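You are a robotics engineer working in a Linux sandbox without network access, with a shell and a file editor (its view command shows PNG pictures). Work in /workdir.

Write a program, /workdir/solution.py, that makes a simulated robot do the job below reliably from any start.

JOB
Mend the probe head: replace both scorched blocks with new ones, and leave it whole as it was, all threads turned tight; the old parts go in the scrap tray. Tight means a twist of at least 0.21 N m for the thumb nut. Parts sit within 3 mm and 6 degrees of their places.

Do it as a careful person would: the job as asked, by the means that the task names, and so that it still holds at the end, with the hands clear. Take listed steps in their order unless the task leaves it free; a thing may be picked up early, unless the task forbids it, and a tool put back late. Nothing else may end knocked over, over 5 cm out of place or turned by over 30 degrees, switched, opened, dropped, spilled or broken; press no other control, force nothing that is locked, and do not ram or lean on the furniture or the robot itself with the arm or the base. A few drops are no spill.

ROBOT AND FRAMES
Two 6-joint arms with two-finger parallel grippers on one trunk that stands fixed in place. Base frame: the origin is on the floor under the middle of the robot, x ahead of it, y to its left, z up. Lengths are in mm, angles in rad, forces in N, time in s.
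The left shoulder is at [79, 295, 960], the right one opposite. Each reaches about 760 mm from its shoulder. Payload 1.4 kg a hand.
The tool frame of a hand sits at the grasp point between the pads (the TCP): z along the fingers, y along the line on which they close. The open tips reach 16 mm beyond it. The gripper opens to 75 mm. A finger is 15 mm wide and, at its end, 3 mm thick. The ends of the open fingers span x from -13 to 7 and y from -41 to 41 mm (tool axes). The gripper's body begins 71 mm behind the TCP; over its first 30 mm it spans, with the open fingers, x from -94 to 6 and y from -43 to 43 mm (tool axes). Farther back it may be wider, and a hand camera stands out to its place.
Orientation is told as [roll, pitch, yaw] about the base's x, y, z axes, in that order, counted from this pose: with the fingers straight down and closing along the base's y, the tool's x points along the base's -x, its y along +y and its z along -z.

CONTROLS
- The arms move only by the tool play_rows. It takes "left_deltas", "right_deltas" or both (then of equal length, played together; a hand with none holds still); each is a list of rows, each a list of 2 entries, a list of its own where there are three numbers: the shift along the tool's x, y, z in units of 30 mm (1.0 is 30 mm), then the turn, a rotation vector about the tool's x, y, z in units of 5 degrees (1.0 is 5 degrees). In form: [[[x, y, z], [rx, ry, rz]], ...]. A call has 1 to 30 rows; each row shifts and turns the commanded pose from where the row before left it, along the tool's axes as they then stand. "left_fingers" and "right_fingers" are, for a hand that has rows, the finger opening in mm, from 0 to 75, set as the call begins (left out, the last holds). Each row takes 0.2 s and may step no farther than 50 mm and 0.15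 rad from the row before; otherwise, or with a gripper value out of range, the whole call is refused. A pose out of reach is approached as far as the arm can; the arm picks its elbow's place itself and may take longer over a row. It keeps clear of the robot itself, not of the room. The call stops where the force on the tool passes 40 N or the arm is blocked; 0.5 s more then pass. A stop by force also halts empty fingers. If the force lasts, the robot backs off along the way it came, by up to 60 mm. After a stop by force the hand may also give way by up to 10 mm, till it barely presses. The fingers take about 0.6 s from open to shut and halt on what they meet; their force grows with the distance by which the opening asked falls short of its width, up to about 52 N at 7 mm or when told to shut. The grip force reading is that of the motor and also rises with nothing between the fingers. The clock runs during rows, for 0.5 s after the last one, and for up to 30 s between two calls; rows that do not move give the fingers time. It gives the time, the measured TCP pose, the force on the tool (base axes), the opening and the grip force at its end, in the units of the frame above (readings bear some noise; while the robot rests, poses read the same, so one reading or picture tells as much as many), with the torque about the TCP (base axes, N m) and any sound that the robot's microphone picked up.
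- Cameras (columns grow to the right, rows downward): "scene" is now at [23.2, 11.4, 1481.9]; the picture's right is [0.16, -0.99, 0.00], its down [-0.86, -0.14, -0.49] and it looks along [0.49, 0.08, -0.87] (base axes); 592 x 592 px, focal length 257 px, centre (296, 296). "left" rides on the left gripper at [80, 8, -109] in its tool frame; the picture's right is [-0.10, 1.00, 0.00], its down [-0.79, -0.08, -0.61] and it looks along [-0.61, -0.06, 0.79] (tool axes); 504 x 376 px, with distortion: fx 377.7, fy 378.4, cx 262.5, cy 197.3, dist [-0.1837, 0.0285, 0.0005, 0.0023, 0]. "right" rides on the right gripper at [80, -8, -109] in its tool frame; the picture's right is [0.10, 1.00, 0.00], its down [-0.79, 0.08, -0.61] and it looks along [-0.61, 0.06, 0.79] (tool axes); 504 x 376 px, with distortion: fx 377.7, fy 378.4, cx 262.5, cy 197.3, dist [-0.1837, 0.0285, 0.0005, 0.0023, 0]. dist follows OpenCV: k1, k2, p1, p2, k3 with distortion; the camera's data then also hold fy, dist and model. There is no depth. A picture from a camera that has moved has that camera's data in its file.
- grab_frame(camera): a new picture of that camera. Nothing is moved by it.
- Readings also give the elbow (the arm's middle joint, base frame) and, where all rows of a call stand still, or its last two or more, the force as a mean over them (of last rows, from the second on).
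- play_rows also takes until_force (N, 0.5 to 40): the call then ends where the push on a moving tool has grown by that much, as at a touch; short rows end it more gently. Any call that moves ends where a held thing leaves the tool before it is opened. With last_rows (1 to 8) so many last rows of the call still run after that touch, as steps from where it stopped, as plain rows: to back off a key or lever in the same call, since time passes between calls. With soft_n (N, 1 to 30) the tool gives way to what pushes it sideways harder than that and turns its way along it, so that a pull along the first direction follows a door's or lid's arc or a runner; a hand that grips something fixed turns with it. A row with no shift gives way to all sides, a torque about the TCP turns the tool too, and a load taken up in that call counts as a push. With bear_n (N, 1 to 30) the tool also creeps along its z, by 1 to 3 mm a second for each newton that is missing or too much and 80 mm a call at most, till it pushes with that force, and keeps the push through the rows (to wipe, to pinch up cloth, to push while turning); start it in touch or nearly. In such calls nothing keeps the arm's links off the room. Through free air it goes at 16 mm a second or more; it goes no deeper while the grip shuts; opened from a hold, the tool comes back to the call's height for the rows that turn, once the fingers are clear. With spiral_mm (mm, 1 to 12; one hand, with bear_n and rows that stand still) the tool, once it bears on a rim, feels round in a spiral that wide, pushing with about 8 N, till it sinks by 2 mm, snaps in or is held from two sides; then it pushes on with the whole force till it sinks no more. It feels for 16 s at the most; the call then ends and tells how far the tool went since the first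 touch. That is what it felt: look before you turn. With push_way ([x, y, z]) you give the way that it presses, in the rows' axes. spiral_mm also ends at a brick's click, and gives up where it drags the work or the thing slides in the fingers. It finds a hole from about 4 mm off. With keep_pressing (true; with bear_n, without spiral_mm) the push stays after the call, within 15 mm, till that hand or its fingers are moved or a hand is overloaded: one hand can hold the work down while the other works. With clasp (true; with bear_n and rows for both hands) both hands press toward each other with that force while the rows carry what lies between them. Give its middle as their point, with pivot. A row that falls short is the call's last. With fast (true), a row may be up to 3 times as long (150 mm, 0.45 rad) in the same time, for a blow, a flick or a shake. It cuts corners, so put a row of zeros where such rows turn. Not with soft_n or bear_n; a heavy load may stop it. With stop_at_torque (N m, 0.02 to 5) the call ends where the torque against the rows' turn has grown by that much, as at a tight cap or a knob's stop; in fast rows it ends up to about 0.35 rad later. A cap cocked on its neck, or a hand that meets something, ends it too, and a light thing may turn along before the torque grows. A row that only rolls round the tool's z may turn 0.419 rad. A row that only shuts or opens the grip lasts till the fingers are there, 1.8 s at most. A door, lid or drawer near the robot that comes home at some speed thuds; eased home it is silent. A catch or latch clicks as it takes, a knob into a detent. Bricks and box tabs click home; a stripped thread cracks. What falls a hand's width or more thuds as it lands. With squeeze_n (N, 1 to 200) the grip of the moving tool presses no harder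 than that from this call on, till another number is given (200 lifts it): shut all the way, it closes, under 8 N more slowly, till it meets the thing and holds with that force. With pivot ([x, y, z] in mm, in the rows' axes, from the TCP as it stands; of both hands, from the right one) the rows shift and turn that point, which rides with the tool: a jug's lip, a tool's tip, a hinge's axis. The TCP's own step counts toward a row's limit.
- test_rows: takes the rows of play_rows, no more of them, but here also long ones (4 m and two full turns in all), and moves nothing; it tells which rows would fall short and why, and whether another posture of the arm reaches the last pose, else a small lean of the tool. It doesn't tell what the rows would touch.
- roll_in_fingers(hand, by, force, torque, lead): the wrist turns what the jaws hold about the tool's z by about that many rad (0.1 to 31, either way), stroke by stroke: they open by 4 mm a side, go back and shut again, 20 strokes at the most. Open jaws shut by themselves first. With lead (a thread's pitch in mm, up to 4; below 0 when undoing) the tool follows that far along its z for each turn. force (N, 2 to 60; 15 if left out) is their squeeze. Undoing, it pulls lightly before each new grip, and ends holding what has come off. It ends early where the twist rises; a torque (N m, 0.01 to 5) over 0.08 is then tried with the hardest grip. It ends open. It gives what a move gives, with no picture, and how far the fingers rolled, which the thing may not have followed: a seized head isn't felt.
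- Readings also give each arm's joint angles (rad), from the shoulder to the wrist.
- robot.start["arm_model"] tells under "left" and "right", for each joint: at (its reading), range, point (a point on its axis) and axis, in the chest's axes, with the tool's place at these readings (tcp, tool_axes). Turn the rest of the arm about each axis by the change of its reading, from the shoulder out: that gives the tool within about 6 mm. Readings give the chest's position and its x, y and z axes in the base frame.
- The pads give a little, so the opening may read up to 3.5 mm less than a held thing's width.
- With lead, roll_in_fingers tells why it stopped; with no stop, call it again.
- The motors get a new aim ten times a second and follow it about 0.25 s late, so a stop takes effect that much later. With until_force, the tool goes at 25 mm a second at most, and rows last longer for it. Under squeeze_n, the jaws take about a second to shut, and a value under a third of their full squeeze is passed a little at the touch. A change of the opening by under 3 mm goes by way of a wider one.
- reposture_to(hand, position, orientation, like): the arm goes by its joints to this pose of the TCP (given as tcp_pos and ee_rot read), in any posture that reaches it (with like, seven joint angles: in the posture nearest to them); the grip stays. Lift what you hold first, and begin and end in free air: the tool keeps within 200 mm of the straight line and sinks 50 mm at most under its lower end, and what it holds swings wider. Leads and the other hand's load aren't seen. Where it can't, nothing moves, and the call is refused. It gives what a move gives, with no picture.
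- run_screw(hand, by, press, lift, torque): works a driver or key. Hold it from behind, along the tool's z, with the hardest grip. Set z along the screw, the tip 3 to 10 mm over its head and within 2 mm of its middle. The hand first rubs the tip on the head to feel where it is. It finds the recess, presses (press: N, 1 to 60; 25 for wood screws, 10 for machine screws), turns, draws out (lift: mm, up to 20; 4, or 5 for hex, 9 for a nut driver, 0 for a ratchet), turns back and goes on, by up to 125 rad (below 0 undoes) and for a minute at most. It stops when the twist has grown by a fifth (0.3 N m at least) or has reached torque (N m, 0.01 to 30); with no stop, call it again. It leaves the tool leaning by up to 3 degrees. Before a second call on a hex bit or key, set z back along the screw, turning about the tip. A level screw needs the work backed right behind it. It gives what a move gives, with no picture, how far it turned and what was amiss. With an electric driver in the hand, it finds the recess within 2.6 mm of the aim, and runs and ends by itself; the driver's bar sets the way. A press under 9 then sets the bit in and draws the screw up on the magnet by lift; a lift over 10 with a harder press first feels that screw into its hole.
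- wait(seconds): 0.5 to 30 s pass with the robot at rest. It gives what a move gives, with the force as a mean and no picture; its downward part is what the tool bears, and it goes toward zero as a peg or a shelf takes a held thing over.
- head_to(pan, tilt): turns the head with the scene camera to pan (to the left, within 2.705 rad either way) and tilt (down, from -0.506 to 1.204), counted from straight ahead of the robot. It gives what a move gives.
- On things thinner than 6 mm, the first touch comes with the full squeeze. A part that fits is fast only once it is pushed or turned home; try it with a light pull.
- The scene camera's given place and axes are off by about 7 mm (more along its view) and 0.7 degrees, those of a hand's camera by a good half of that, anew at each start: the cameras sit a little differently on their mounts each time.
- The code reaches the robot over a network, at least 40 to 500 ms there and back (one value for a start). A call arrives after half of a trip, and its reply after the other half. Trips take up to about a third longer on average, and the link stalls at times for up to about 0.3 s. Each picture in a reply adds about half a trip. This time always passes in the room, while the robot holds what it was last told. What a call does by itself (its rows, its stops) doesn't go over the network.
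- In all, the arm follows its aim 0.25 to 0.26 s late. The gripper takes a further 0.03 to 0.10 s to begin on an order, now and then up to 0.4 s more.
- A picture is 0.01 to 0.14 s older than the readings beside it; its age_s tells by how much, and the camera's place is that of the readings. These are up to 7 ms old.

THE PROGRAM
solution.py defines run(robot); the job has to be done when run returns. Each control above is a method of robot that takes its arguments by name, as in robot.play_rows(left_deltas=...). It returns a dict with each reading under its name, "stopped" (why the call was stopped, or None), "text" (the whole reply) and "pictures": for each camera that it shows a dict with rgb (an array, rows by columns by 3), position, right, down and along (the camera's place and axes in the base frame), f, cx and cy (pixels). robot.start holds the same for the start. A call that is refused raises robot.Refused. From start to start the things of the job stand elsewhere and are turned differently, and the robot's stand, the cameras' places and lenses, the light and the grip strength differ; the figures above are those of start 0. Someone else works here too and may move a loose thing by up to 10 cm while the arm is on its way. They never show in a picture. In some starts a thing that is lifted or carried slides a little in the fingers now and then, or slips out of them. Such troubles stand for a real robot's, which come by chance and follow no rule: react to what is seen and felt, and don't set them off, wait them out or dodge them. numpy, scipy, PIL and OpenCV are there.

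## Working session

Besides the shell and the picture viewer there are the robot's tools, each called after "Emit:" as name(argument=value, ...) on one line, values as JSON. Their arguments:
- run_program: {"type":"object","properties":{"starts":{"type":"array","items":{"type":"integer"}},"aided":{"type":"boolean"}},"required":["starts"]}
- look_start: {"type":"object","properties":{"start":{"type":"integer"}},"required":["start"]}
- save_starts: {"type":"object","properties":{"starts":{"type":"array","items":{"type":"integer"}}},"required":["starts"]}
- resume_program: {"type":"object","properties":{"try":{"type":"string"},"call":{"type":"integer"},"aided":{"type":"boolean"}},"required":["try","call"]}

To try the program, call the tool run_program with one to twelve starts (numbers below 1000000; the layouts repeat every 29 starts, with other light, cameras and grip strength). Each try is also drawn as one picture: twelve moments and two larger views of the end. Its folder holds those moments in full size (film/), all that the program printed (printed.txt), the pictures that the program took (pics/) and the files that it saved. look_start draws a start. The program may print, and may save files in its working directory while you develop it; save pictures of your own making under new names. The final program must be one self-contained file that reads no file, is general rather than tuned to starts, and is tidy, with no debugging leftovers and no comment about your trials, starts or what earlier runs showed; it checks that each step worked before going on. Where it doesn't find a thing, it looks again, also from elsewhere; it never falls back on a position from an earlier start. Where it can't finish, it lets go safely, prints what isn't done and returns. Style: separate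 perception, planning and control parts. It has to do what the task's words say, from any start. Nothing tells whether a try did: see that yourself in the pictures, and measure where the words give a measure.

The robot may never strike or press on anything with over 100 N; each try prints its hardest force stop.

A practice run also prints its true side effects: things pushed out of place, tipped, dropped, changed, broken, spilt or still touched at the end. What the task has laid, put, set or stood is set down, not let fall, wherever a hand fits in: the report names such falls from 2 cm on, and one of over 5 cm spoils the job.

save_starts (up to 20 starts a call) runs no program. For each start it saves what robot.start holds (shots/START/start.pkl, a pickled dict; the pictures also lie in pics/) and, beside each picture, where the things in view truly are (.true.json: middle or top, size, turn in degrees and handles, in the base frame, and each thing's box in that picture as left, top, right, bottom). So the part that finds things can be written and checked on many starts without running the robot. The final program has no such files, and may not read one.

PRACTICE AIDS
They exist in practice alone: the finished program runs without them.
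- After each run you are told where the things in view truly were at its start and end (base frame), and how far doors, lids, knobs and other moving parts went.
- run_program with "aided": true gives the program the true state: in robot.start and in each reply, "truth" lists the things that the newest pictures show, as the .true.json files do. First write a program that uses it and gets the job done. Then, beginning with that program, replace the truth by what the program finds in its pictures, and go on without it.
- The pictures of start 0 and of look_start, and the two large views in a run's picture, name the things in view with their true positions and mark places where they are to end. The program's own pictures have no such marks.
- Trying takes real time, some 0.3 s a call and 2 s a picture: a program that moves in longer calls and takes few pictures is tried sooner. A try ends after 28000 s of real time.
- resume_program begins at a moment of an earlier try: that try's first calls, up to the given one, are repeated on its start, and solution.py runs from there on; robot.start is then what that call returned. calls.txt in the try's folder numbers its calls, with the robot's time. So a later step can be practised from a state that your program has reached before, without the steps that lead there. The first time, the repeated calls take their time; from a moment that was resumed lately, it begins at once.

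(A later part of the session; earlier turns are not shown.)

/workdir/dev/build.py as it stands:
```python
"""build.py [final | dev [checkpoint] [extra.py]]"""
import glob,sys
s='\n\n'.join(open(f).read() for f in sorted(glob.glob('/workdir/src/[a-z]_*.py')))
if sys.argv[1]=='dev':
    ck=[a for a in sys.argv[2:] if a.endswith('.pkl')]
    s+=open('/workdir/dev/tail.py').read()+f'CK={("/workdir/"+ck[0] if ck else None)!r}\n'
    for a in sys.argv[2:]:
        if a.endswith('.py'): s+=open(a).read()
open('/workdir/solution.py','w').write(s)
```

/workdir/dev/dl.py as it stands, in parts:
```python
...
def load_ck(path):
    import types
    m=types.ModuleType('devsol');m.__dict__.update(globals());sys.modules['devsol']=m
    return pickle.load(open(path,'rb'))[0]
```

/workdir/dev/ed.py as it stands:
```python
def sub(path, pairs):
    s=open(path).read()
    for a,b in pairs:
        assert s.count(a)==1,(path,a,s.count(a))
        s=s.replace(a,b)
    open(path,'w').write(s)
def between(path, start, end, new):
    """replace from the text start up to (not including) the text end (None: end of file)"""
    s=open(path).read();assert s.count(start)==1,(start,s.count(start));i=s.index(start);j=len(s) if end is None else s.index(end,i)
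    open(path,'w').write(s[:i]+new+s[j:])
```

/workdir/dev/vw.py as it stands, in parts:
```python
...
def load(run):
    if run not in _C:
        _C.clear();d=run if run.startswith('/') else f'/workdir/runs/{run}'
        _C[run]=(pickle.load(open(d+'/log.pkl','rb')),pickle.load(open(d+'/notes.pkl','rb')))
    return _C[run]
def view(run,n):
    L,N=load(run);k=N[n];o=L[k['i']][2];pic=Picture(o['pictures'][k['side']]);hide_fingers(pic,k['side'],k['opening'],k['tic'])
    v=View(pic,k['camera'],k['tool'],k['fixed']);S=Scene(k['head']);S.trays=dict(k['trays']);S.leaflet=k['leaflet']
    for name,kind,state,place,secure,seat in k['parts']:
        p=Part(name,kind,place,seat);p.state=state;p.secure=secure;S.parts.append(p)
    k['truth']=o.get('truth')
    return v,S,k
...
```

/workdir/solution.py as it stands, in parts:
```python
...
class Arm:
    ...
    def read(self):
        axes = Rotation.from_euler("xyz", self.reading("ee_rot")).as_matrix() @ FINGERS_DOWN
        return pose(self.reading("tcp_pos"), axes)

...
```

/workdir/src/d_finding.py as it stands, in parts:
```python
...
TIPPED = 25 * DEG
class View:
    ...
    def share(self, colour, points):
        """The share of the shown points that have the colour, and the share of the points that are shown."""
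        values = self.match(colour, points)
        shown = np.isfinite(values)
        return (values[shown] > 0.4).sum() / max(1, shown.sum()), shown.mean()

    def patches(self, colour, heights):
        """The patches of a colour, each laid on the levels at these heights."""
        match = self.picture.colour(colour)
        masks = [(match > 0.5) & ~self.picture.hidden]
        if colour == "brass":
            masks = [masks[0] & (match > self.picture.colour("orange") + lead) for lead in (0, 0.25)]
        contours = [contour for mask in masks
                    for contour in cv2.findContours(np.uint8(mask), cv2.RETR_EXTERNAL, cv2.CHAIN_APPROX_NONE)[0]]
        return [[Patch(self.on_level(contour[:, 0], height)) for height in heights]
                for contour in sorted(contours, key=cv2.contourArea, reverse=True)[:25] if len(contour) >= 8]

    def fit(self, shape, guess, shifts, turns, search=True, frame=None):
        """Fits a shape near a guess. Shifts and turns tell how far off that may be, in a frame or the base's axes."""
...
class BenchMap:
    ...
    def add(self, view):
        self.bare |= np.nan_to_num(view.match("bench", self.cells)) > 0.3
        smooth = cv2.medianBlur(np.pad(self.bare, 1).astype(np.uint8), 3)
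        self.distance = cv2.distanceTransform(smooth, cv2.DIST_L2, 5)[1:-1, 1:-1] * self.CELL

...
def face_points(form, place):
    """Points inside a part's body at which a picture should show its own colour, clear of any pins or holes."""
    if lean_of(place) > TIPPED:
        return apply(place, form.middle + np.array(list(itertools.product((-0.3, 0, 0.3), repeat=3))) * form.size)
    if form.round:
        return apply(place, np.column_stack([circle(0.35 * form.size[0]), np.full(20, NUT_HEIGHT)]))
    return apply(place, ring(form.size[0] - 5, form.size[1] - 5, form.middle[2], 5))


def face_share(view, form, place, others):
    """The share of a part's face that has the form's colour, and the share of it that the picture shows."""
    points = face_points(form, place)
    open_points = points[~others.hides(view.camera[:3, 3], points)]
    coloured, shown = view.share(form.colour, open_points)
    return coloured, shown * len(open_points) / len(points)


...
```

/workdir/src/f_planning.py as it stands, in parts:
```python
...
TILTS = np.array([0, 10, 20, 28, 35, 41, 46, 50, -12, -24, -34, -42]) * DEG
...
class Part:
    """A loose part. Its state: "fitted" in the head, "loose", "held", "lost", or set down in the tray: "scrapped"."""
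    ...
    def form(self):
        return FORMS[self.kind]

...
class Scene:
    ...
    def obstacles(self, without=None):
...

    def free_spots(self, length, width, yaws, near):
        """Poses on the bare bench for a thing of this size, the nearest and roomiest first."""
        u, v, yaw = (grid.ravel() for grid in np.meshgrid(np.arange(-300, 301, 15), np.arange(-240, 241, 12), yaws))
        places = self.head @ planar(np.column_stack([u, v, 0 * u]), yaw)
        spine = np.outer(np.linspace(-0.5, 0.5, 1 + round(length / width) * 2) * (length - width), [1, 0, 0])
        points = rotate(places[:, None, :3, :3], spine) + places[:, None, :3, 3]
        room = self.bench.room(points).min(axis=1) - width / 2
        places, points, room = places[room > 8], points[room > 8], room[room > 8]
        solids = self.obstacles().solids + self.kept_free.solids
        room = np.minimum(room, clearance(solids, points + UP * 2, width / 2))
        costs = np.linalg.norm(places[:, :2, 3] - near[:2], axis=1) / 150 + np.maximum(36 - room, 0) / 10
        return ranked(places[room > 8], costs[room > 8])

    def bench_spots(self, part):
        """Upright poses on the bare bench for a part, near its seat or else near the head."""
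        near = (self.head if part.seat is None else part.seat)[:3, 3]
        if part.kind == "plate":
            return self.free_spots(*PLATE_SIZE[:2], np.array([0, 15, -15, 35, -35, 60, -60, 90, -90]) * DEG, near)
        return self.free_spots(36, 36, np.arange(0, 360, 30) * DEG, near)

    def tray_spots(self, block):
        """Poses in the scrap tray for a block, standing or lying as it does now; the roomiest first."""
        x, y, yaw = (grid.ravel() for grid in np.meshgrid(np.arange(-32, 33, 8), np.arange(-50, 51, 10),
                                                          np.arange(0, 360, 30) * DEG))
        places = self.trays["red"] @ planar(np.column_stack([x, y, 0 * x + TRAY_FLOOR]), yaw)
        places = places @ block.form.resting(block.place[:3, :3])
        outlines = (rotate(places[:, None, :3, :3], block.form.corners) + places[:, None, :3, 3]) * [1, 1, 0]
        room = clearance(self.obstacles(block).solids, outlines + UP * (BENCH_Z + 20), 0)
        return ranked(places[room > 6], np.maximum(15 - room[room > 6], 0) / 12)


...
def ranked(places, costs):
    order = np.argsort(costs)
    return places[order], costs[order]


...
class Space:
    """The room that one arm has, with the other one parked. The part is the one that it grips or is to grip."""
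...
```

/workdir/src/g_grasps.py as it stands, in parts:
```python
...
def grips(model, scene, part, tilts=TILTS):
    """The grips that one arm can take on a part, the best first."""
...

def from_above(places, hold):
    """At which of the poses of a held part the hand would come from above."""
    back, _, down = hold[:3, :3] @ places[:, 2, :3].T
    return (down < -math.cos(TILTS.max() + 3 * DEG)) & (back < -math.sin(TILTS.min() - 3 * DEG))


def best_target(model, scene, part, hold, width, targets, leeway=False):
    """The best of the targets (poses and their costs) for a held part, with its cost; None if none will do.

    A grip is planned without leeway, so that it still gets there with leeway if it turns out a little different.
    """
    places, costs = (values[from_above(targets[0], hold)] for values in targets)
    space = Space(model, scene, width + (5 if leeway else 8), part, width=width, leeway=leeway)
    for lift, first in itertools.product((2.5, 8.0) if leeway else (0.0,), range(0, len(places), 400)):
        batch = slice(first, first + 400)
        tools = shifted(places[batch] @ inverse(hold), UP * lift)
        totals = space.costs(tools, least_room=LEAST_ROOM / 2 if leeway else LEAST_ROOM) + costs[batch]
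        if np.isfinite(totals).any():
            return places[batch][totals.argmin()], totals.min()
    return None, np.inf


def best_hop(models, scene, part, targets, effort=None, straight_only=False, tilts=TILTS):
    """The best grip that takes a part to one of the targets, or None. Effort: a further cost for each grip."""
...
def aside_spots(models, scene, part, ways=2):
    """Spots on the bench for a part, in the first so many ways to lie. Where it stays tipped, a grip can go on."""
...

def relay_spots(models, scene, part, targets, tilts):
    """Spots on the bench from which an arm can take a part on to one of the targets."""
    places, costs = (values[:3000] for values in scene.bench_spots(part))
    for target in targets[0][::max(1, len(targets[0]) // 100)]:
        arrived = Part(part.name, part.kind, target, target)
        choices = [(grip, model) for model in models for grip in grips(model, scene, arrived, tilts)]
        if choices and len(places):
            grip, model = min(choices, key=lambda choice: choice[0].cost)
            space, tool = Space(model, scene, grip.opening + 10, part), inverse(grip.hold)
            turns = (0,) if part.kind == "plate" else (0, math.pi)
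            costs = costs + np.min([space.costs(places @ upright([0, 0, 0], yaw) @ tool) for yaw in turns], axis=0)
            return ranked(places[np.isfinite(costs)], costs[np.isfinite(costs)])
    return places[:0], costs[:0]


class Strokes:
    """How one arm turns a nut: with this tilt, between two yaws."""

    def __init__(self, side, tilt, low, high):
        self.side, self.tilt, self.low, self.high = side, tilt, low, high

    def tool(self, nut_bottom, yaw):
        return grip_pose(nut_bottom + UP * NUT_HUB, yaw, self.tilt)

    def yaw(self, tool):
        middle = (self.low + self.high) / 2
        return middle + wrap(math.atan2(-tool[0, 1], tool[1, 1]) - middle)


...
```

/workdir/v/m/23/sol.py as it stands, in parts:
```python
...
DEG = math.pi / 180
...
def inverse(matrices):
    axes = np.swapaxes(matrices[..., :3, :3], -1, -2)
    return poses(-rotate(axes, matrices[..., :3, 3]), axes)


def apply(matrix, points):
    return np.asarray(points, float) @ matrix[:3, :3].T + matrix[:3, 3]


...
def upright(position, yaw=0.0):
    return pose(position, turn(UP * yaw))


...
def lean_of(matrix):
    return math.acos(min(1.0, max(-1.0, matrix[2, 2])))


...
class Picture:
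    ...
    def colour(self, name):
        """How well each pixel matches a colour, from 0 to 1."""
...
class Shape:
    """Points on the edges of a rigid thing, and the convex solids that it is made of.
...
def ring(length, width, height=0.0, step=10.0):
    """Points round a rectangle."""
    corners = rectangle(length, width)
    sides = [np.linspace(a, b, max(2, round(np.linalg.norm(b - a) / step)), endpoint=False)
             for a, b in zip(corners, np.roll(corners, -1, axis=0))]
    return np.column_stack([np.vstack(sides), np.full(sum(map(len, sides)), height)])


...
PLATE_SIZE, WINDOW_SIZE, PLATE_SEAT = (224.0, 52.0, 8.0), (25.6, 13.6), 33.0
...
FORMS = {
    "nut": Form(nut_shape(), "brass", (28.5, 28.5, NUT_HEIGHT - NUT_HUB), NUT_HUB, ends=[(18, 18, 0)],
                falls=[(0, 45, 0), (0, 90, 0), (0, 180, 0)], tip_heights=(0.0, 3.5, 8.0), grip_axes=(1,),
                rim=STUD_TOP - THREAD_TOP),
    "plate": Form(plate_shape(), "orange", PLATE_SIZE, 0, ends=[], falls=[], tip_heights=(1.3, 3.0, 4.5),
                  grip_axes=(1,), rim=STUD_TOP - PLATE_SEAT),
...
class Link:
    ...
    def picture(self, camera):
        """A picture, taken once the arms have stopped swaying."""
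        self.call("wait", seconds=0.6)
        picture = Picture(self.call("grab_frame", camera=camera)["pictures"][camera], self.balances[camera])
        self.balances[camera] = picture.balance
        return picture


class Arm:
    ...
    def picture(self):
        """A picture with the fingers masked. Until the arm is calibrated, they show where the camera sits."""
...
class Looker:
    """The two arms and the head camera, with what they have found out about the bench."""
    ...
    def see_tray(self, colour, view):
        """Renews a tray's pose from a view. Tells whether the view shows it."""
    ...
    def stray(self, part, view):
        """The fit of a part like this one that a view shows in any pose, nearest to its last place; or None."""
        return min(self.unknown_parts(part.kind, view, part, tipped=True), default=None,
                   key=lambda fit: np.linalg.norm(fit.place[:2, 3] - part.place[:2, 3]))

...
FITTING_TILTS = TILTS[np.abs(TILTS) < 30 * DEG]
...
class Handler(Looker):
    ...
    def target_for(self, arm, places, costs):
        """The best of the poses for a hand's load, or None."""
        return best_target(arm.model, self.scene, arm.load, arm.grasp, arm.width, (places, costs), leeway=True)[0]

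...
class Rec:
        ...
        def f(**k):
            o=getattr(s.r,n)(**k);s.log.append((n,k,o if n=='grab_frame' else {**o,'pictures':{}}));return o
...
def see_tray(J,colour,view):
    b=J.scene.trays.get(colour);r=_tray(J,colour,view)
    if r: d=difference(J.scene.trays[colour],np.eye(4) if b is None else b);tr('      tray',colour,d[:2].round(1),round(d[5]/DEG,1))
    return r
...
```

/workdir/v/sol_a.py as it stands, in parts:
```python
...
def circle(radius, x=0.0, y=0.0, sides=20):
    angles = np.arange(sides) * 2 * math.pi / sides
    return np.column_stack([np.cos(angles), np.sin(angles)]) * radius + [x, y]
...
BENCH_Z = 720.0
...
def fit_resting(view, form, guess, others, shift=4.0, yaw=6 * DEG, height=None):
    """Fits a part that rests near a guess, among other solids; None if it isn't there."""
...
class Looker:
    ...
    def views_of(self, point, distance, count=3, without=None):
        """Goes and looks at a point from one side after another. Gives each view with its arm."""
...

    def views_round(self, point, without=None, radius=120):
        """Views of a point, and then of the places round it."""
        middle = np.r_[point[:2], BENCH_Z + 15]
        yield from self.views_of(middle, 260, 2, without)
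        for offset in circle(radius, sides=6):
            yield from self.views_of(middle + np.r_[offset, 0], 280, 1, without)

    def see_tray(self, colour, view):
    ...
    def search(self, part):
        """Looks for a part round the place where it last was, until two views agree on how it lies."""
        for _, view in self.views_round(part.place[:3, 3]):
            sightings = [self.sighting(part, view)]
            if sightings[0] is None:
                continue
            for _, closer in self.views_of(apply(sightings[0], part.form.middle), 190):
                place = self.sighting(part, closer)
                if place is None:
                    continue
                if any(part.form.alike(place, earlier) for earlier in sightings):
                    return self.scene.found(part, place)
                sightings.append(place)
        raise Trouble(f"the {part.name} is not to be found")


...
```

View /workdir/v/a.png

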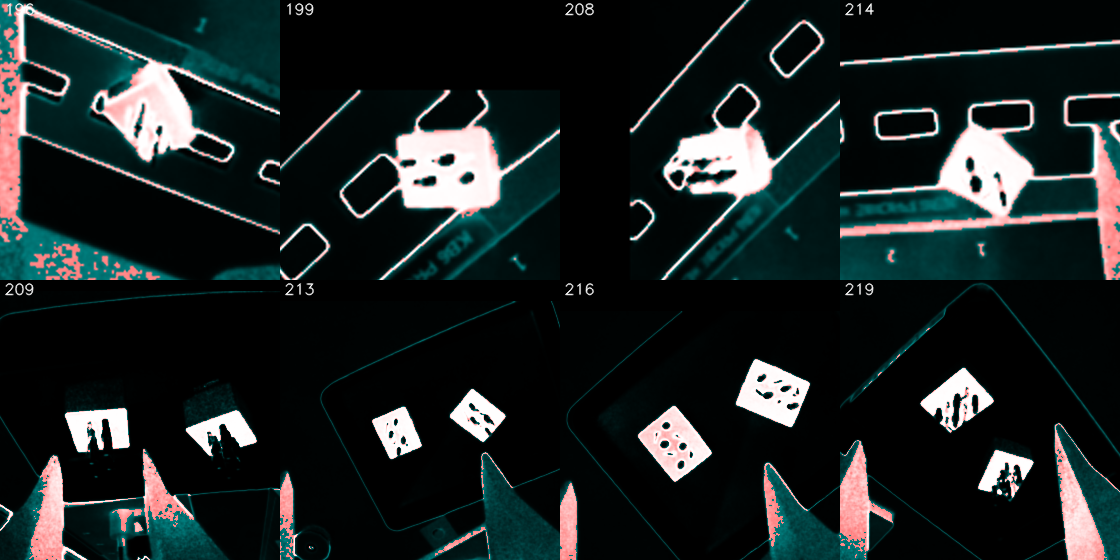

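```bash
cd /workdir/dev && cat > a_tmp.py <<'E'
from ed import *
sub('../src/d_finding.py',[('''        if colour == "brass":
            masks = [masks[0] & (match > self.picture.colour("orange") + lead) for lead in (0, 0.25)]
''','''        if colour == "brass":
            masks = [masks[0] & (match > self.picture.colour("orange") + lead) for lead in (0, 0.25)]
        elif colour == "brown":  # Where orange meets blue, a thin line is brown too.
            masks.append(cv2.morphologyEx(np.uint8(masks[0]), cv2.MORPH_OPEN, np.ones((4, 4), np.uint8)))
''')])
sub('../src/f_planning.py',[('''    def free_spots(self, length, width, yaws, near):
        """Poses on the bare bench for a thing of this size, the nearest and roomiest first."""
        u, v''','''    def bench_spots(self, part):
        """Upright poses on the bare bench for a part, the roomiest and nearest to its seat or to the head first."""
        near = (self.head if part.seat is None else part.seat)[:3, 3]
        length, width = PLATE_SIZE[:2] if part.form.long else (36, 36)
        yaws = np.array([0, 15, -15, 35, -35, 60, -60, 90, -90] if part.form.long else range(0, 360, 30)) * DEG
        u, v'''),('solids = self.obstacles().solids + self.kept_free.solids','solids = self.obstacles(part).solids + self.kept_free.solids')])
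between('../src/f_planning.py','''    def bench_spots(self, part):
        """Upright poses on the bare bench for a part, near its seat or else''','    def tray_spots(','')
between('../src/g_grasps.py','def relay_spots(','class Strokes:','''def relay_spots(models, scene, part, targets, tilts):
    """Spots on the bench from which an arm can take a part on to one of the targets."""
    places, costs = (values[:3000] for values in scene.bench_spots(part))
    turns = [upright([0, 0, 0], yaw) for yaw in ((0,) if part.form.long else (0, math.pi))]
    for target in targets[0][::max(1, len(targets[0]) // 100)] if len(places) else ():
        arrived = Part(part.name, part.kind, target, target)
        onward = [grip.cost + Space(model, scene, grip.opening + 10, part).costs(places @ half @ inverse(grip.hold))
                  for model in models for grip in grips(model, scene, arrived, tilts)[:1] for half in turns]
        if onward:
            costs = costs + np.min(onward, axis=0)
            return ranked(places[np.isfinite(costs)], costs[np.isfinite(costs)])
    return places[:0], costs[:0]


''')
sub('../src/g_grasps.py',[('''def from_above(places, hold):
    """At which of the poses of a held part the hand would come from above."""
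    back, _, down = hold[:3, :3] @ places[:, 2, :3].T
    return (down < -math.cos(TILTS.max() + 3 * DEG)) & (back < -math.sin(TILTS.min() - 3 * DEG))
''','''def from_above(places, hold, leeway=False):
    """At which of the poses of a held part the hand would come from above."""
    back, _, down = hold[:3, :3] @ places[:, 2, :3].T
    spare = (15 if leeway else 3) * DEG
    return (down < -math.cos(TILTS.max() + spare)) & (back < -math.sin(TILTS.min() - spare))
'''),('values[from_above(targets[0], hold)] for','values[from_above(targets[0], hold, leeway)] for')])
E
python a_tmp.py; grep -n "free_spots" ../src/*.py *.py; cat > a_tmp.py <<'E'
from vw import *
J=load_ck('/workdir/runs/030_start149/ck_508.pkl');S=J.scene;p=J.plate
R=relay_spots(J.models,S,p,(np.array([p.seat]),np.zeros(1)),FITTING_TILTS);print(len(R[0]),(inverse(S.head)@R[0][:3])[:,:3,3]);g=best_hop(J.models,S,p,R);print(g and (g.side,g.width))
J=load_ck('/workdir/runs/030_start155/ck_311.pkl');S=J.scene;a=J.arms['right'];print('155',J.target_for(a,*aside_spots(J.models,S,a.load)))
for n in (196,199,208,214):
    v,S,k=view('030_start149',n);part=[p for p in S.parts if p.state=='lost'][0]
    J=Looker.__new__(Looker);J.scene=S;t=time.time();fit=J.stray(part,v)
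    print(n,fit and (apply(inverse(S.head)@fit.place,part.form.middle).round(),round(lean_of(fit.place)/DEG),round(fit.support,2)),round(time.time()-t))
for run in sorted(glob.glob('/workdir/runs/030*')+glob.glob('/workdir/runs/027*')+glob.glob('/workdir/runs/024*')):
    L,N=load(run);row=[]
    for n in sorted(N):
        if 'make_sure_of<scrap' not in N[n]['caller']: continue
        v,S,k=view(run,n);part=[p for p in S.parts if p.name==k['without']][0];f=part.form
        if lean_of(part.place)>TIPPED: continue
        J=Looker.__new__(Looker);J.scene=S;J.see_tray('red',v);others=S.obstacles(part)
        shape=Shape().add(f.shape).add(others,inverse(part.place),only_hiding=True)
        r=v.fit(shape,part.place,(4,4,1.2 if v.fixed else 3),(.3*DEG,.3*DEG,6*DEG))
        sh=[v.share('brown',apply(r.place,ring(f.size[0]-5,f.size[1]-5,z,5)))[0] for z in (f.middle[2],22.2)]
        row.append(f'{r.support:.2f}/{sh[0]:.2f}/{sh[1]:.2f}')
    print(run[-12:],*row,end=' | ')
E
timeout 560 python a_tmp.py
```

```text
a_tmp.py:9:sub('../src/f_planning.py',[('''    def free_spots(self, length, width, yaws, near):
plan1.py:30:    out.append(gs(best_hop(M,S,pl,S.free_spots(224,52,np.array([0,20,-20,45,-45,90])*DEG,pl.place[:3,3]))))
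plan1.py:38:        if g is None: out.append(f'r{r:.0f} STAGE '+str(gs(best_hop(M,S,p,S.free_spots(34,34,np.arange(0,360,30)*DEG,S.head[:3,3])))))
16 [[ -60. -120.   -0.]
 [ -30. -120.   -0.]
 [ -45. -120.   -0.]]
('left', 19.2)
155 [[  0.25  -0.97  -0.   309.7 ]
 [  0.97   0.25   0.    -8.96]
 [  0.    -0.     1.   720.  ]
 [  0.     0.     0.     1.  ]]
196 (array([-61., -79.,  23.]), 0, 0.75) 23
199 (array([-60., -79.,  23.]), 0, 0.77) 10
208 (array([-61., -79.,  23.]), 0, 0.67) 13
214 None 15
024_start118 0.65/0.61/0.94 0.83/0.89/0.94 | 024_start145 0.52/1.00/0.72 0.53/0.67/0.94 | 024_start146 0.57/0.94/0.72 0.50/0.94/0.94 | 024_start147 0.62/0.61/0.89 0.60/0.50/0.89 | 024_start149 0.51/0.72/0.56 0.55/0.72/0.56 | 024_start150 0.59/0.78/0.61 0.55/1.00/0.67 | 024_start153 0.54/0.72/0.61 0.51/0.72/0.61 | 024_start155 0.66/0.72/0.94 0.70/0.72/0.94 | 024_start159 0.57/0.94/0.67 0.49/0.89/0.67 | 024_start161 0.52/0.67/0.56 0.53/0.94/0.89 | 024_start162 0.57/0.67/0.56 0.56/0.72/0.56 | 024_start164 0.58/0.83/0.61 0.56/0.72/0.56 | 027_start165 0.55/0.78/0.94 0.49/0.72/0.61 | 027_start166 0.54/0.78/0.56 0.51/0.67/0.94 | 027_start167 0.57/0.89/0.67 | 027_start168 0.53/0.83/0.61 0.58/0.94/1.00 | 027_start169 0.70/0.67/0.94 0.57/0.50/0.94 | 027_start170 0.51/0.61/0.89 0.44/0.61/0.89 | 027_start171 0.57/0.72/0.61 | 027_start172 0.56/0.61/0.44 0.38/0.39/0.33 | 027_start173 0.59/0.72/0.56 0.72/0.67/0.94 | 027_start174 0.59/0.83/0.72 | 027_start175 | 027_start178 0.56/0.67/0.56 0.54/0.67/0.56 | 030_start146 0.56/0.94/0.72 | 030_start147 0.60/0.61/0.89 0.63/0.50/0.89 | 030_start149 0.55/0.72/0.56 | 030_start153 0.53/0.78/0.61 0.54/0.78/0.61 | 030_start155 | 030_start159 | 030_start164 0.54/0.72/0.56 0.55/0.72/0.61 | 030_start168 0.58/0.78/0.61 0.58/0.94/1.00 | 
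```

```bash
cd /workdir/dev && cat > a_tmp.py <<'E'
from ed import *
sub('../src/d_finding.py',[('''    return apply(place, ring(form.size[0] - 5, form.size[1] - 5, form.middle[2], 5))
''','''    return apply(place, np.vstack([ring(*form.size[:2] - 5, form.middle[2] + up, 5) for up in (0, form.size[2] / 2)]))
''')])
E
python a_tmp.py; cat > a_tmp.py <<'E'
from vw import *
import sys
lo={'old':[], 'new':[]}
for run in sorted(glob.glob('/workdir/runs/030*')+glob.glob('/workdir/runs/024*')):
    L,N=load(run)
    for n in sorted(N):
        if not ('sort_blocks' in N[n]['caller'] or 'put_plate_back' in N[n]['caller'] and 'views_of' in N[n]['caller']): continue
        v,S,k=view(run,n)
        for b in S.parts:
            if b.kind in lo and b.state=='fitted':
                old='sort_blocks' in k['caller'] and b.name[-1] in '13'
                (bl,shown),(br,_)=(face_share(v,FORMS[kd],b.seat,S.obstacles(b)) for kd in('new','old'))
                if shown>.5: lo['old' if old else 'new'].append((br,bl) if old else (bl,br))
for k,a in lo.items(): a=np.array(a);print(k,len(a),np.percentile(a[:,0],[0,5,50]),np.percentile(a[:,1],[50,95,100]))
E
timeout 500 python a_tmp.py; cd ..; n=$(grep -n "TROUBLE the guard plate slipped" runs/030_start146/trace.txt | tail -1 | cut -d: -f1); dev/tc 030_start146 $((n-13)) $((n+1)); n=$(grep -n "TROUBLE the spare block 1 is not" runs/030_start168/trace.txt | tail -1 | cut -d: -f1); dev/tc 030_start168 $((n-13)) $((n+14)) | cut -c1-130
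```

```text
old 40 [0.92 0.92 0.97] [0. 0. 0.]
new 140 [0.69 0.81 0.92] [0.   0.07 0.1 ]
 seat rise None
 sighting guard plate ([-5.9, -64.6, 10.3], 20)
STEP stand the guard plate on the bench from call 343 t 754.8
[344] r park<travel tcp [89.7 -387.9 270.2] lag [-1.3 -0.7 -0.2] F [2 0 0] w 74.7 
[345] l travel<pick f=64 tcp [-16 -77.1 68.2] lag [1 -0.4 -0.9] F [0 1 0] w 64.0 
[347] LOOK l make_sure_of<pick<move_aside fixed=True [0.8 0.3 -0.4] [0.57 -0.22 0.14] tilt 28
 see guard plate True [-0.8 0.4 0] 0.1 dz -0.3
[348] l move<take f=64 tcp [-11.5 -71.1 47.5] lag [-0.8 -1.2 -1.4] F [0 0 0] w 64.0 
[349] l settle<take tcp [-11.3 -72 46.5] lag [-0.9 -1.3 -0.3] F [-2 1 2] w 64.0 
[350] l take<pick tcp [-10.8 -71.6 32.7] lag [-1.7 -1.2 -1.6] F [0 0 1] w 64.0 
[351] l settle<take tcp [-10.9 -72.1 32] lag [-1.3 -0.9 -1.5] F [0 0 1] w 64.0 
[352] l set_fingers<take f=0 tcp [-10.8 -72.6 31.2] lag [-1 -0.5 -0.7] F [0 -1 2] w 51.1 
[353] l take<pick tcp [-10.9 -72.7 46.8] lag [0 0 0] F [1 0 0] w 0.0 load [-6.9 -65.1 26] stopped in row 4 (left hand): the held t
TROUBLE the guard plate slipped out of the fingers
STEP find the guard plate from call 353 t 810.7
[265] r sink<feel_in tcp [-54.5 -0.2 37.2] lag [-0.4 1.7 -0.8] F [0 -2 1] w 23.0 load [-54.4 -0.1 8.7] 
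[266] r sink<feel_in tcp [-54.2 -0.4 36.8] lag [-0.2 2 -2.4] F [-2 -1 11] w 23.0 load [-54 -0.3 8.3] 
[267] r let_go<fit tcp [-54.6 -0.2 37.4] lag [-0.4 1.6 -0.1] F [4 -1 -1] w 23.0 
[268] r set_fingers<let_go f=32 tcp [-55 -0.5 37.3] lag [-0.1 1.2 0] F [1 0 0] w 31.9 
[269] r let_go<fit tcp [-55.7 0.7 66.4] lag [-1.2 0.7 0.7] F [1 0 -1] w 31.9 
[271] LOOK r check_seat<fit<fit_spare fixed=True [0.1 -0.4 0.1] [0.74 0.08 -0.15] tilt 0
 seat rise 2.6
[272] r travel<views_of f=75 tcp [-62.8 0.5 78.9] lag [-0.5 -1.4 -0.7] F [-2 -1 2] w 75.0 
[274] LOOK r views_of<check_seat<fit<fit_spare fixed=True [1 3.4 -0.2] [-0.07 -0.06 0.11] tilt 12
 seat rise 4.8
[275] r travel<views_of f=75 tcp [-51.8 -0.4 79.1] lag [0.5 0.8 -1.1] F [0 -1 2] w 75.0 
[277] LOOK r views_of<check_seat<fit<fit_spare fixed=True [0.5 0 -0.3] [0.05 0.08 0.1] tilt 12
 seat rise 3.9
TROUBLE the spare block 1 is not in its seat
STEP find the spare block 1 from call 277 t 635.3
[278] r travel<views_of f=75 tcp [-68.3 -2.8 142] lag [-0.1 -0.8 1.1] F [1 1 -1] w 75.0 
[280] LOOK r views_of<views_round<search fixed=True [0.6 0 0.3] [0.12 0.04 -0.18] tilt 12
 seat rise 4.9
 sighting spare block 1 ([-57 , 0 , 12.9], 0)
[281] r travel<views_of f=75 tcp [-49.7 -0.1 88.2] lag [0.2 0.3 -0.3] F [1 0 0] w 75.0 
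[283] LOOK r views_of<search fixed=True [-0.2 0.7 -0.8] [0.08 0.07 0.32] tilt 12
 seat rise 3.6
 sighting spare block 1 ([-57 , 0 , 11.6], 0)
STEP stand the spare block 1 on the bench from call 283 t 642.3
[284] r travel<pick f=36 tcp [-57.9 -0.5 76.4] lag [0.5 0 -0.3] F [0 0 1] w 36.0 
[286] LOOK r make_sure_of<pick<move_aside fixed=True [0.1 0.4 0.5] [0.02 0.24 -0.19] tilt 0
 see spare block 1 True [0 -4.5 0] 0.6 dz 0.3
[287] r move<take f=36 tcp [-53.9 1.5 69.9] lag [-1.5 -0.4 -0.7] F [0 0 1] w 36.0 
```

```bash
cd /workdir && python dev/build.py final && (python -m pyflakes solution.py 2>&1 | head); awk 'length>120{print FILENAME": "FNR": "length}' src/*.py; python - <<'E'
import re,ast
s=open('/workdir/solution.py').read();t=ast.parse(s)
names=set()
for n in ast.walk(t):
    if isinstance(n,(ast.FunctionDef,ast.ClassDef)): names.add(n.name)
    if isinstance(n,ast.Attribute) and isinstance(n.ctx,ast.Store): names.add(n.attr)
    if isinstance(n,ast.Name) and isinstance(n.ctx,ast.Store): names.add(n.id)
print([n for n in names if len(re.findall(r'\b'+n+r'\b',s))<2])
print(re.findall(r'.*(?:trial|run \d|start \d|earlier run|debug|TODO|open\().*',s,re.I))
E
cat src/a_geometry.py | sed -n 1,60p; cat src/e_kinematics.py
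```

```text
python3.13: No module named pyflakes
src/d_finding.py: 233: 121
src/d_finding.py: 256: 121
src/h_arm.py: 169: 121
src/i_looking.py: 168: 121
['__len__', 'run']
[]
import itertools
import math
from collections import Counter
from functools import partial

import cv2
import numpy as np
from scipy.spatial.transform import Rotation

# =============================================================================
# Geometry. Lengths are in mm, poses are 4 x 4 matrices.
# =============================================================================

UP = np.array([0.0, 0.0, 1.0])
FINGERS_DOWN = np.diag([-1.0, 1.0, -1.0])
DEG = math.pi / 180


def pose(position=(0, 0, 0), axes=None):
    matrix = np.eye(4)
    matrix[:3, 3] = position
    if axes is not None:
        matrix[:3, :3] = axes
    return matrix


def poses(positions, axes):
    """An array of poses from arrays of positions and of axes."""
    positions, axes = np.asarray(positions, float), np.asarray(axes, float)
    matrices = np.tile(np.eye(4), np.broadcast_shapes(positions.shape[:-1], axes.shape[:-2]) + (1, 1))
    matrices[..., :3, 3], matrices[..., :3, :3] = positions, axes
    return matrices


def rotate(axes, vectors):
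    return (axes @ np.asarray(vectors, float)[..., None])[..., 0]


def spins(axis, angles):
    """Turn matrices about one axis, for an array of angles."""
    cross = np.cross(np.eye(3), axis)
    angles = np.asarray(angles)[..., None, None]
    return np.eye(3) + np.sin(angles) * cross + (1 - np.cos(angles)) * (cross @ cross)


def planar(positions, yaws):
    return poses(positions, spins(UP, yaws))


def inverse(matrices):
    axes = np.swapaxes(matrices[..., :3, :3], -1, -2)
    return poses(-rotate(axes, matrices[..., :3, 3]), axes)


def apply(matrix, points):
    return np.asarray(points, float) @ matrix[:3, :3].T + matrix[:3, 3]


def turn(vector):
    return Rotation.from_rotvec(np.array(vector, float)).as_matrix()
# =============================================================================
# Planning, part 1: the arms' kinematics, and how their readings differ from the truth
# =============================================================================


def angle_about(axis, start, end):
    flat = (start * end).sum(-1) - (start * axis).sum(-1) * (end * axis).sum(-1)
    return np.arctan2((np.cross(start, end) * axis).sum(-1), flat)


def hand_pose(position, yaw, tilt=0.0):
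    """Fingers down and pointing along the yaw by the tilt; they close level, across the yaw."""
    return poses(position, spins(UP, yaw) @ spins([0, -1, 0], tilt) @ FINGERS_DOWN)


class Linkage:
    """One arm's chain: a swivel, three parallel joints, and a wrist of two crossing ones."""

    def __init__(self, model, chest):
        self.used = [i for i, axis in enumerate(model["axis"]) if np.linalg.norm(axis) > 0.5]
        self.home = np.array(model["at"])[self.used]
        self.limits = np.array(model["range"])[self.used]
        self.points = apply(chest, np.array(model["point"])[self.used])
        self.axes = unit(np.array(model["axis"])[self.used] @ chest[:3, :3].T)
        self.tool = chest @ pose(model["tcp"], Rotation.from_matrix(np.transpose(model["tool_axes"])).as_matrix())
        self.wrist = self.points[5] + self.axes[5] * (self.axes[5] @ (self.points[4] - self.points[5]))
        self.shoulder = self.points[0]

    def chain(self, joints):
        """The tool's pose, and a point on each joint's axis with that axis, for rows of joint angles."""
        joints = np.asarray(joints)
        axes, shift = np.eye(3), np.zeros(3)
        points, ways = [], []
        for i in range(6):
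            step = spins(self.axes[i], joints[..., i] - self.home[i])
            shift = shift + rotate(axes, self.points[i] - step @ self.points[i])
            axes = axes @ step
            points.append(axes @ self.points[i] + shift)
            ways.append(axes @ self.axes[i])
        tool = np.tile(np.eye(4), joints.shape[:-1] + (1, 1))
        tool[..., :3, :3], tool[..., :3, 3] = axes @ self.tool[:3, :3], axes @ self.tool[:3, 3] + shift
        return tool, np.stack(points, -2), np.stack(ways, -2)

    def solve(self, tools):
        """Joint angles for rows of tool poses, and how far each lies inside the joints' ranges (rad)."""
        swivel, normal = self.axes[0], self.axes[1]
        change = tools[..., :3, :3] @ self.tool[:3, :3].T
        wrist = tools[..., :3, 3] + change @ (self.wrist - self.tool[:3, 3]) - self.shoulder
        first = angle_about(swivel, self.wrist - self.shoulder, wrist)
        change, wrist = spins(swivel, -first) @ change, rotate(spins(swivel, -first), wrist) + self.shoulder
        last_axis = change @ self.axes[5]
        sense = np.sign(np.cross(normal, self.axes[5]) @ self.axes[4])
        pitch = angle_about(normal, self.axes[4], sense * np.cross(normal, last_axis))
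        change = spins(normal, -pitch) @ change
        fifth = angle_about(self.axes[4], self.axes[5], change @ self.axes[5])
        sixth = angle_about(self.axes[5], self.axes[4], spins(self.axes[4], -fifth) @ change @ self.axes[4])
        span = wrist - spins(normal, pitch) @ (self.wrist - self.points[3]) - self.points[1]
        upper, fore = self.points[2] - self.points[1], self.points[3] - self.points[2]
        bend = ((span ** 2).sum(-1) - upper @ upper - fore @ fore) / (2 * np.linalg.norm(upper) * np.linalg.norm(fore))
        rest = angle_about(normal, upper, fore)
        third = np.sign(rest) * np.arccos(np.clip(bend, -1, 1)) - rest
        second = angle_about(normal, upper + spins(normal, third) @ fore, span)
        joints = self.home + np.stack([first, second, third, pitch - second - third, fifth, sixth], -1)
        middle = self.limits.mean(axis=1)
        joints = middle + wrap(joints - middle)
        room = np.minimum(joints - self.limits[:, 0], self.limits[:, 1] - joints)
        room[..., 2] = np.minimum(room[..., 2], 0.4 * np.arccos(np.clip(bend, -1, 1)) - np.maximum(bend - 1, 0) * 5)
        return joints, room.min(axis=-1)


class ArmModel:
    """An arm's linkage, and what pictures have taught about how the tool's true pose differs from its readings."""

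    SCATTER = np.r_[[0.9] * 3, [0.2 * DEG] * 3]

    def __init__(self, side, linkage):
        self.side, self.linkage = side, linkage
        size = self.features(linkage.home).shape[-1]
        self.information, self.evidence, self.weights = np.eye(size), np.zeros(size), np.zeros(size)
        self.local_error, self.local_place = np.zeros(6), linkage.tool
        self.mount_margin = 7.0

    def features(self, joints):
        """The error (shift, turn) at the tool for each cause: joint offsets, sag, the tool's and the arm's mount."""
        tool, points, ways = self.linkage.chain(joints)
        place, axes = tool[..., None, :3, 3], np.swapaxes(tool[..., :3, :3], -1, -2)
        joint = np.concatenate([np.cross(ways, place - points), ways], -1)
        world, none = np.broadcast_to(np.eye(3), axes.shape), np.zeros(axes.shape)
        causes = [joint * np.array([1, 1, 1.5, 2.5, 2.5, 3])[:, None] * DEG, joint * joint[..., 2:3] / 400 * DEG,
                  np.concatenate([axes, none], -1), np.concatenate([none, axes], -1) * 0.3 * DEG,
                  np.concatenate([world, none], -1) * 8,
                  np.concatenate([np.cross(world, place - [400, 0, 780]), world], -1) * DEG]
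        return np.swapaxes(np.concatenate(causes, -2), -1, -2)

    def error(self, joints, read):
        """The learnt error, with what the last picture showed beyond it while the hand stays near."""
        far = (np.linalg.norm(read[..., :3, 3] - self.local_place[:3, 3], axis=-1) / 120
               + np.linalg.norm(read[..., :3, :3] - self.local_place[:3, :3], axis=(-1, -2)))
        return self.features(joints) @ self.weights + np.exp(-far ** 2)[..., None] * self.local_error

    def doubt(self, joints):
        """A square root of the error's covariance."""
        features = self.features(joints)
        return np.linalg.cholesky(features @ np.linalg.solve(self.information, features.T) + np.diag(self.SCATTER ** 2))

    def learn(self, joints, read, error, information):
        features = self.features(joints)
        trust = np.linalg.solve(np.eye(6) + information @ np.diag(self.SCATTER ** 2), information)
        self.information += features.T @ trust @ features
        self.evidence += features.T @ trust @ error
        self.weights = np.linalg.solve(self.information, self.evidence)
        self.local_error, self.local_place = error - features @ self.weights, read

    def true_pose(self, joints):
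        read = self.linkage.chain(joints)[0]
        return corrected(read, self.error(joints, read))

    def aim(self, targets, rounds=3):
        """For true poses: the poses to command, their joint angles, and the room left in the joints."""
        read = np.array(targets)
        for _ in range(rounds):
            read = corrected(targets, -self.error(self.linkage.solve(read)[0], read))
        return (read, *self.linkage.solve(read))


def straight(start, end, step=20.0, angle=0.1):
    """Poses on the straight way to the end, without the start."""
    change = difference(end, start)
    count = max(1, math.ceil(max(np.linalg.norm(change[:3]) / step, np.linalg.norm(change[3:]) / angle)))
    return corrected(np.tile(start, (count, 1, 1)), np.outer(np.arange(1, count + 1) / count, change))


def paced(linkage, way, step, angle):
    """Rows along a way of poses: no quicker than the given steps or than suits the joints, and slowing at the end."""
    changes = np.array([difference(end, start) for start, end in zip(way, way[1:])])
    efforts = np.max([np.linalg.norm(changes[:, :3], axis=1) / step, np.linalg.norm(changes[:, 3:], axis=1) / angle,
                      np.abs(np.diff(linkage.solve(way)[0][:, :4], axis=0)).max(axis=1) / 0.11], axis=0) + 1e-6
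    marks, speeds = np.r_[0, np.cumsum(efforts)], np.zeros(0)
    while speeds.sum() < marks[-1]:
        rows = np.arange(1, len(speeds) + 2)
        speeds = np.minimum(1, np.minimum(0.6 * rows, 0.34 * rows[::-1]))
    reached = np.cumsum(speeds) / speeds.sum() * marks[-1]
    index = np.clip(np.searchsorted(marks, reached) - 1, 0, len(efforts) - 1)
    return corrected(way[index], changes[index] * ((reached - marks[index]) / efforts[index])[:, None])
```

```bash
cd /workdir && sed -n '233p;256p' src/d_finding.py; sed -n '169,170p' src/h_arm.py; sed -n '166,170p' src/i_looking.py; head -5 solution.py; sed -n 60,120p src/a_geometry.py | grep -n "def \|\"\"\"" | head -30
```

```text
            fit = fit_resting(view, form, upright(spot, yaw + math.atan2(spot[1], spot[0])) @ rest, others, yaw=10 * DEG)
            if not (0.6 * length < patch.length < 1.25 * length + 35 and 0.45 * width < patch.width < 1.25 * width + 25):
            off = np.repeat([np.linalg.norm(miss[:2]) > across, abs(miss[2]) > height, np.linalg.norm(miss[3:]) > angle],
                            [2, 1, 3])
        """Looks for a tray round the place where it last was, or else round the head."""
        scene = self.scene
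        views = self.views_round(scene.trays.get(colour, scene.head)[:3, 3], None, 120 if colour in scene.trays else 240)
        if not any(self.see_tray(colour, view) for _, view in views):
            raise Trouble(f"the {colour} tray is not to be found")
import itertools
import math
from collections import Counter
from functools import partial

4:def turn_vector(axes):
8:def upright(position, yaw=0.0):
12:def yaw_of(matrix):
16:def lean_of(matrix):
20:def wrap(angle, period=2 * math.pi):
24:def shifted(matrices, shift):
28:def unit(vectors):
32:def corrected(tools, errors):
33:    """Poses moved by errors (shift, turn about the pose's own origin) given in the base's axes."""
41:def difference(target, start):
42:    """The error (shift, turn) that takes one pose to another."""
46:def twist_pose(twist):
47:    """The small motion given by a shift and a turn about the origin."""
52:def freedom(frame, shifts, turns):
53:    """Twists (6 x n) along and about the axes of a frame, one standard deviation each."""
```

```bash
cd /workdir/dev && cat > a_tmp.py <<'E'
from ed import *
sub('../src/d_finding.py',[('''            fit = fit_resting(view, form, upright(spot, yaw + math.atan2(spot[1], spot[0])) @ rest, others, yaw=10 * DEG)
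''','''            guess = upright(spot, yaw + math.atan2(spot[1], spot[0])) @ rest
            fit = fit_resting(view, form, guess, others, yaw=10 * DEG)
'''),
('''            if not (0.6 * length < patch.length < 1.25 * length + 35 and 0.45 * width < patch.width < 1.25 * width + 25):
''','''            if not (0.6 * length < patch.length < 1.25 * length + 35
                    and 0.45 * width < patch.width < 1.25 * width + 25):
''')])
sub('../src/h_arm.py',[('''            off = np.repeat([np.linalg.norm(miss[:2]) > across, abs(miss[2]) > height, np.linalg.norm(miss[3:]) > angle],
                            [2, 1, 3])
''','''            sizes = np.array([np.linalg.norm(miss[:2]), abs(miss[2]), np.linalg.norm(miss[3:])])
            off = np.repeat(sizes > [across, height, angle], [2, 1, 3])
''')])
sub('../src/i_looking.py',[('''        views = self.views_round(scene.trays.get(colour, scene.head)[:3, 3], None, 120 if colour in scene.trays else 240)
''','''        views = self.views_round(scene.trays.get(colour, scene.head)[:3, 3], far=True)
'''),
('''    def views_round(self, point, without=None, radius=120):
        """Views of a point, and then of the places round it."""
        middle = np.r_[point[:2], BENCH_Z + 15]
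        yield from self.views_of(middle, 260, 2, without)
        for offset in circle(radius, sides=6):
            yield from self.views_of(middle + np.r_[offset, 0], 280, 1, without)
''','''    def views_round(self, point, far=False):
        """Views of a point, then of the places round it, and if asked of those farther out."""
        middle = np.r_[point[:2], BENCH_Z + 15]
        yield from self.views_of(middle, 260, 2)
        for offset in np.vstack([circle(120, sides=6)] + [circle(250, sides=9)] * far):
            yield from self.views_of(middle + np.r_[offset, 0], 280, 1)
'''),
('''        for _, view in self.views_round(part.place[:3, 3]):''','''        for _, view in self.views_round(part.place[:3, 3], far=part.form.round):''')])
s=open('../src/a_geometry.py').read()
open('../src/a_geometry.py','w').write('''"""Mends the probe head: replaces its two scorched blocks and leaves the thumb nuts tight.

Perception fits the edges of known shapes to the pictures. The head is fixed to the bench, so each picture of it also
tells a hand where it truly is. Planning keeps track of the parts and chooses grips, spots and ways that are free.
Control moves the arms and checks each step by sight and by feel. The job, at the end of the file, takes whichever step
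the state of the parts calls for, so that a part which slips or is moved is looked for and dealt with again.
"""

'''+s)
E
python a_tmp.py; grep -n "def circle" -A4 ../src/b_vision.py; cd .. && awk 'length>120{print FILENAME": "FNR": "length}' src/*.py; python dev/build.py dev && cp solution.py v/sol_a.py && cd dev && (for s in 0 16; do SOL=/workdir/v/sol_a.py timeout 280 python mock.py $s | tail -3; done & for s in 23 19; do SOL=/workdir/v/sol_a.py timeout 280 python mock.py $s | tail -3; done; wait); cd .. && python dev/build.py final && cp solution.py old/final_031.py
```

```text
177:def circle(radius, x=0.0, y=0.0, sides=20):
178-    angles = np.arange(sides) * 2 * math.pi / sides
179-    return np.column_stack([np.cos(angles), np.sin(angles)]) * radius + [x, y]
180-
181-
END t 706 calls 340 pics 56
   nutA [-94   0  41] T0.42 | nutB [94  0 41] T0.42 | plate [ 0  0 33] | b0 RED | b1 [-19   0   8] | b2 RED | b3 [57  0  8] | spare [-57   0   8] | spare [19  0  8]
cpu 75
END t 897 calls 423 pics 67
   nutA [-94   0  41] T0.42 | nutB [94  0 41] T0.46 | plate [ 0  0 33] | b0 RED | b1 [-19   0   8] | b2 RED | b3 [57  0  8] | spare [19  0  8] | spare [-57   0   8]
cpu 88
END t 781 calls 378 pics 62
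   nutA [-94   0  41] T0.42 | nutB [94  0 41] T0.42 | plate [ 0  0 33] | b0 RED | b1 [-19   0   8] | b2 RED | b3 [57  0  8] | spare [-57   0   8] | spare [19  0  8]
cpu 81
END t 816 calls 373 pics 62
   nutA [-94   0  41] T0.42 | nutB [94  0 41] T0.42 | plate [ 0  0 33] | b0 RED | b1 [-19   0   8] | b2 RED | b3 [57  0  8] | spare [19  0  8] | spare [-57   0   8]
cpu 95
```

```bash
cd /workdir && cmp solution.py old/final_031.py && grep -c "dev tracing\|injected" solution.py
```

```text
0
```

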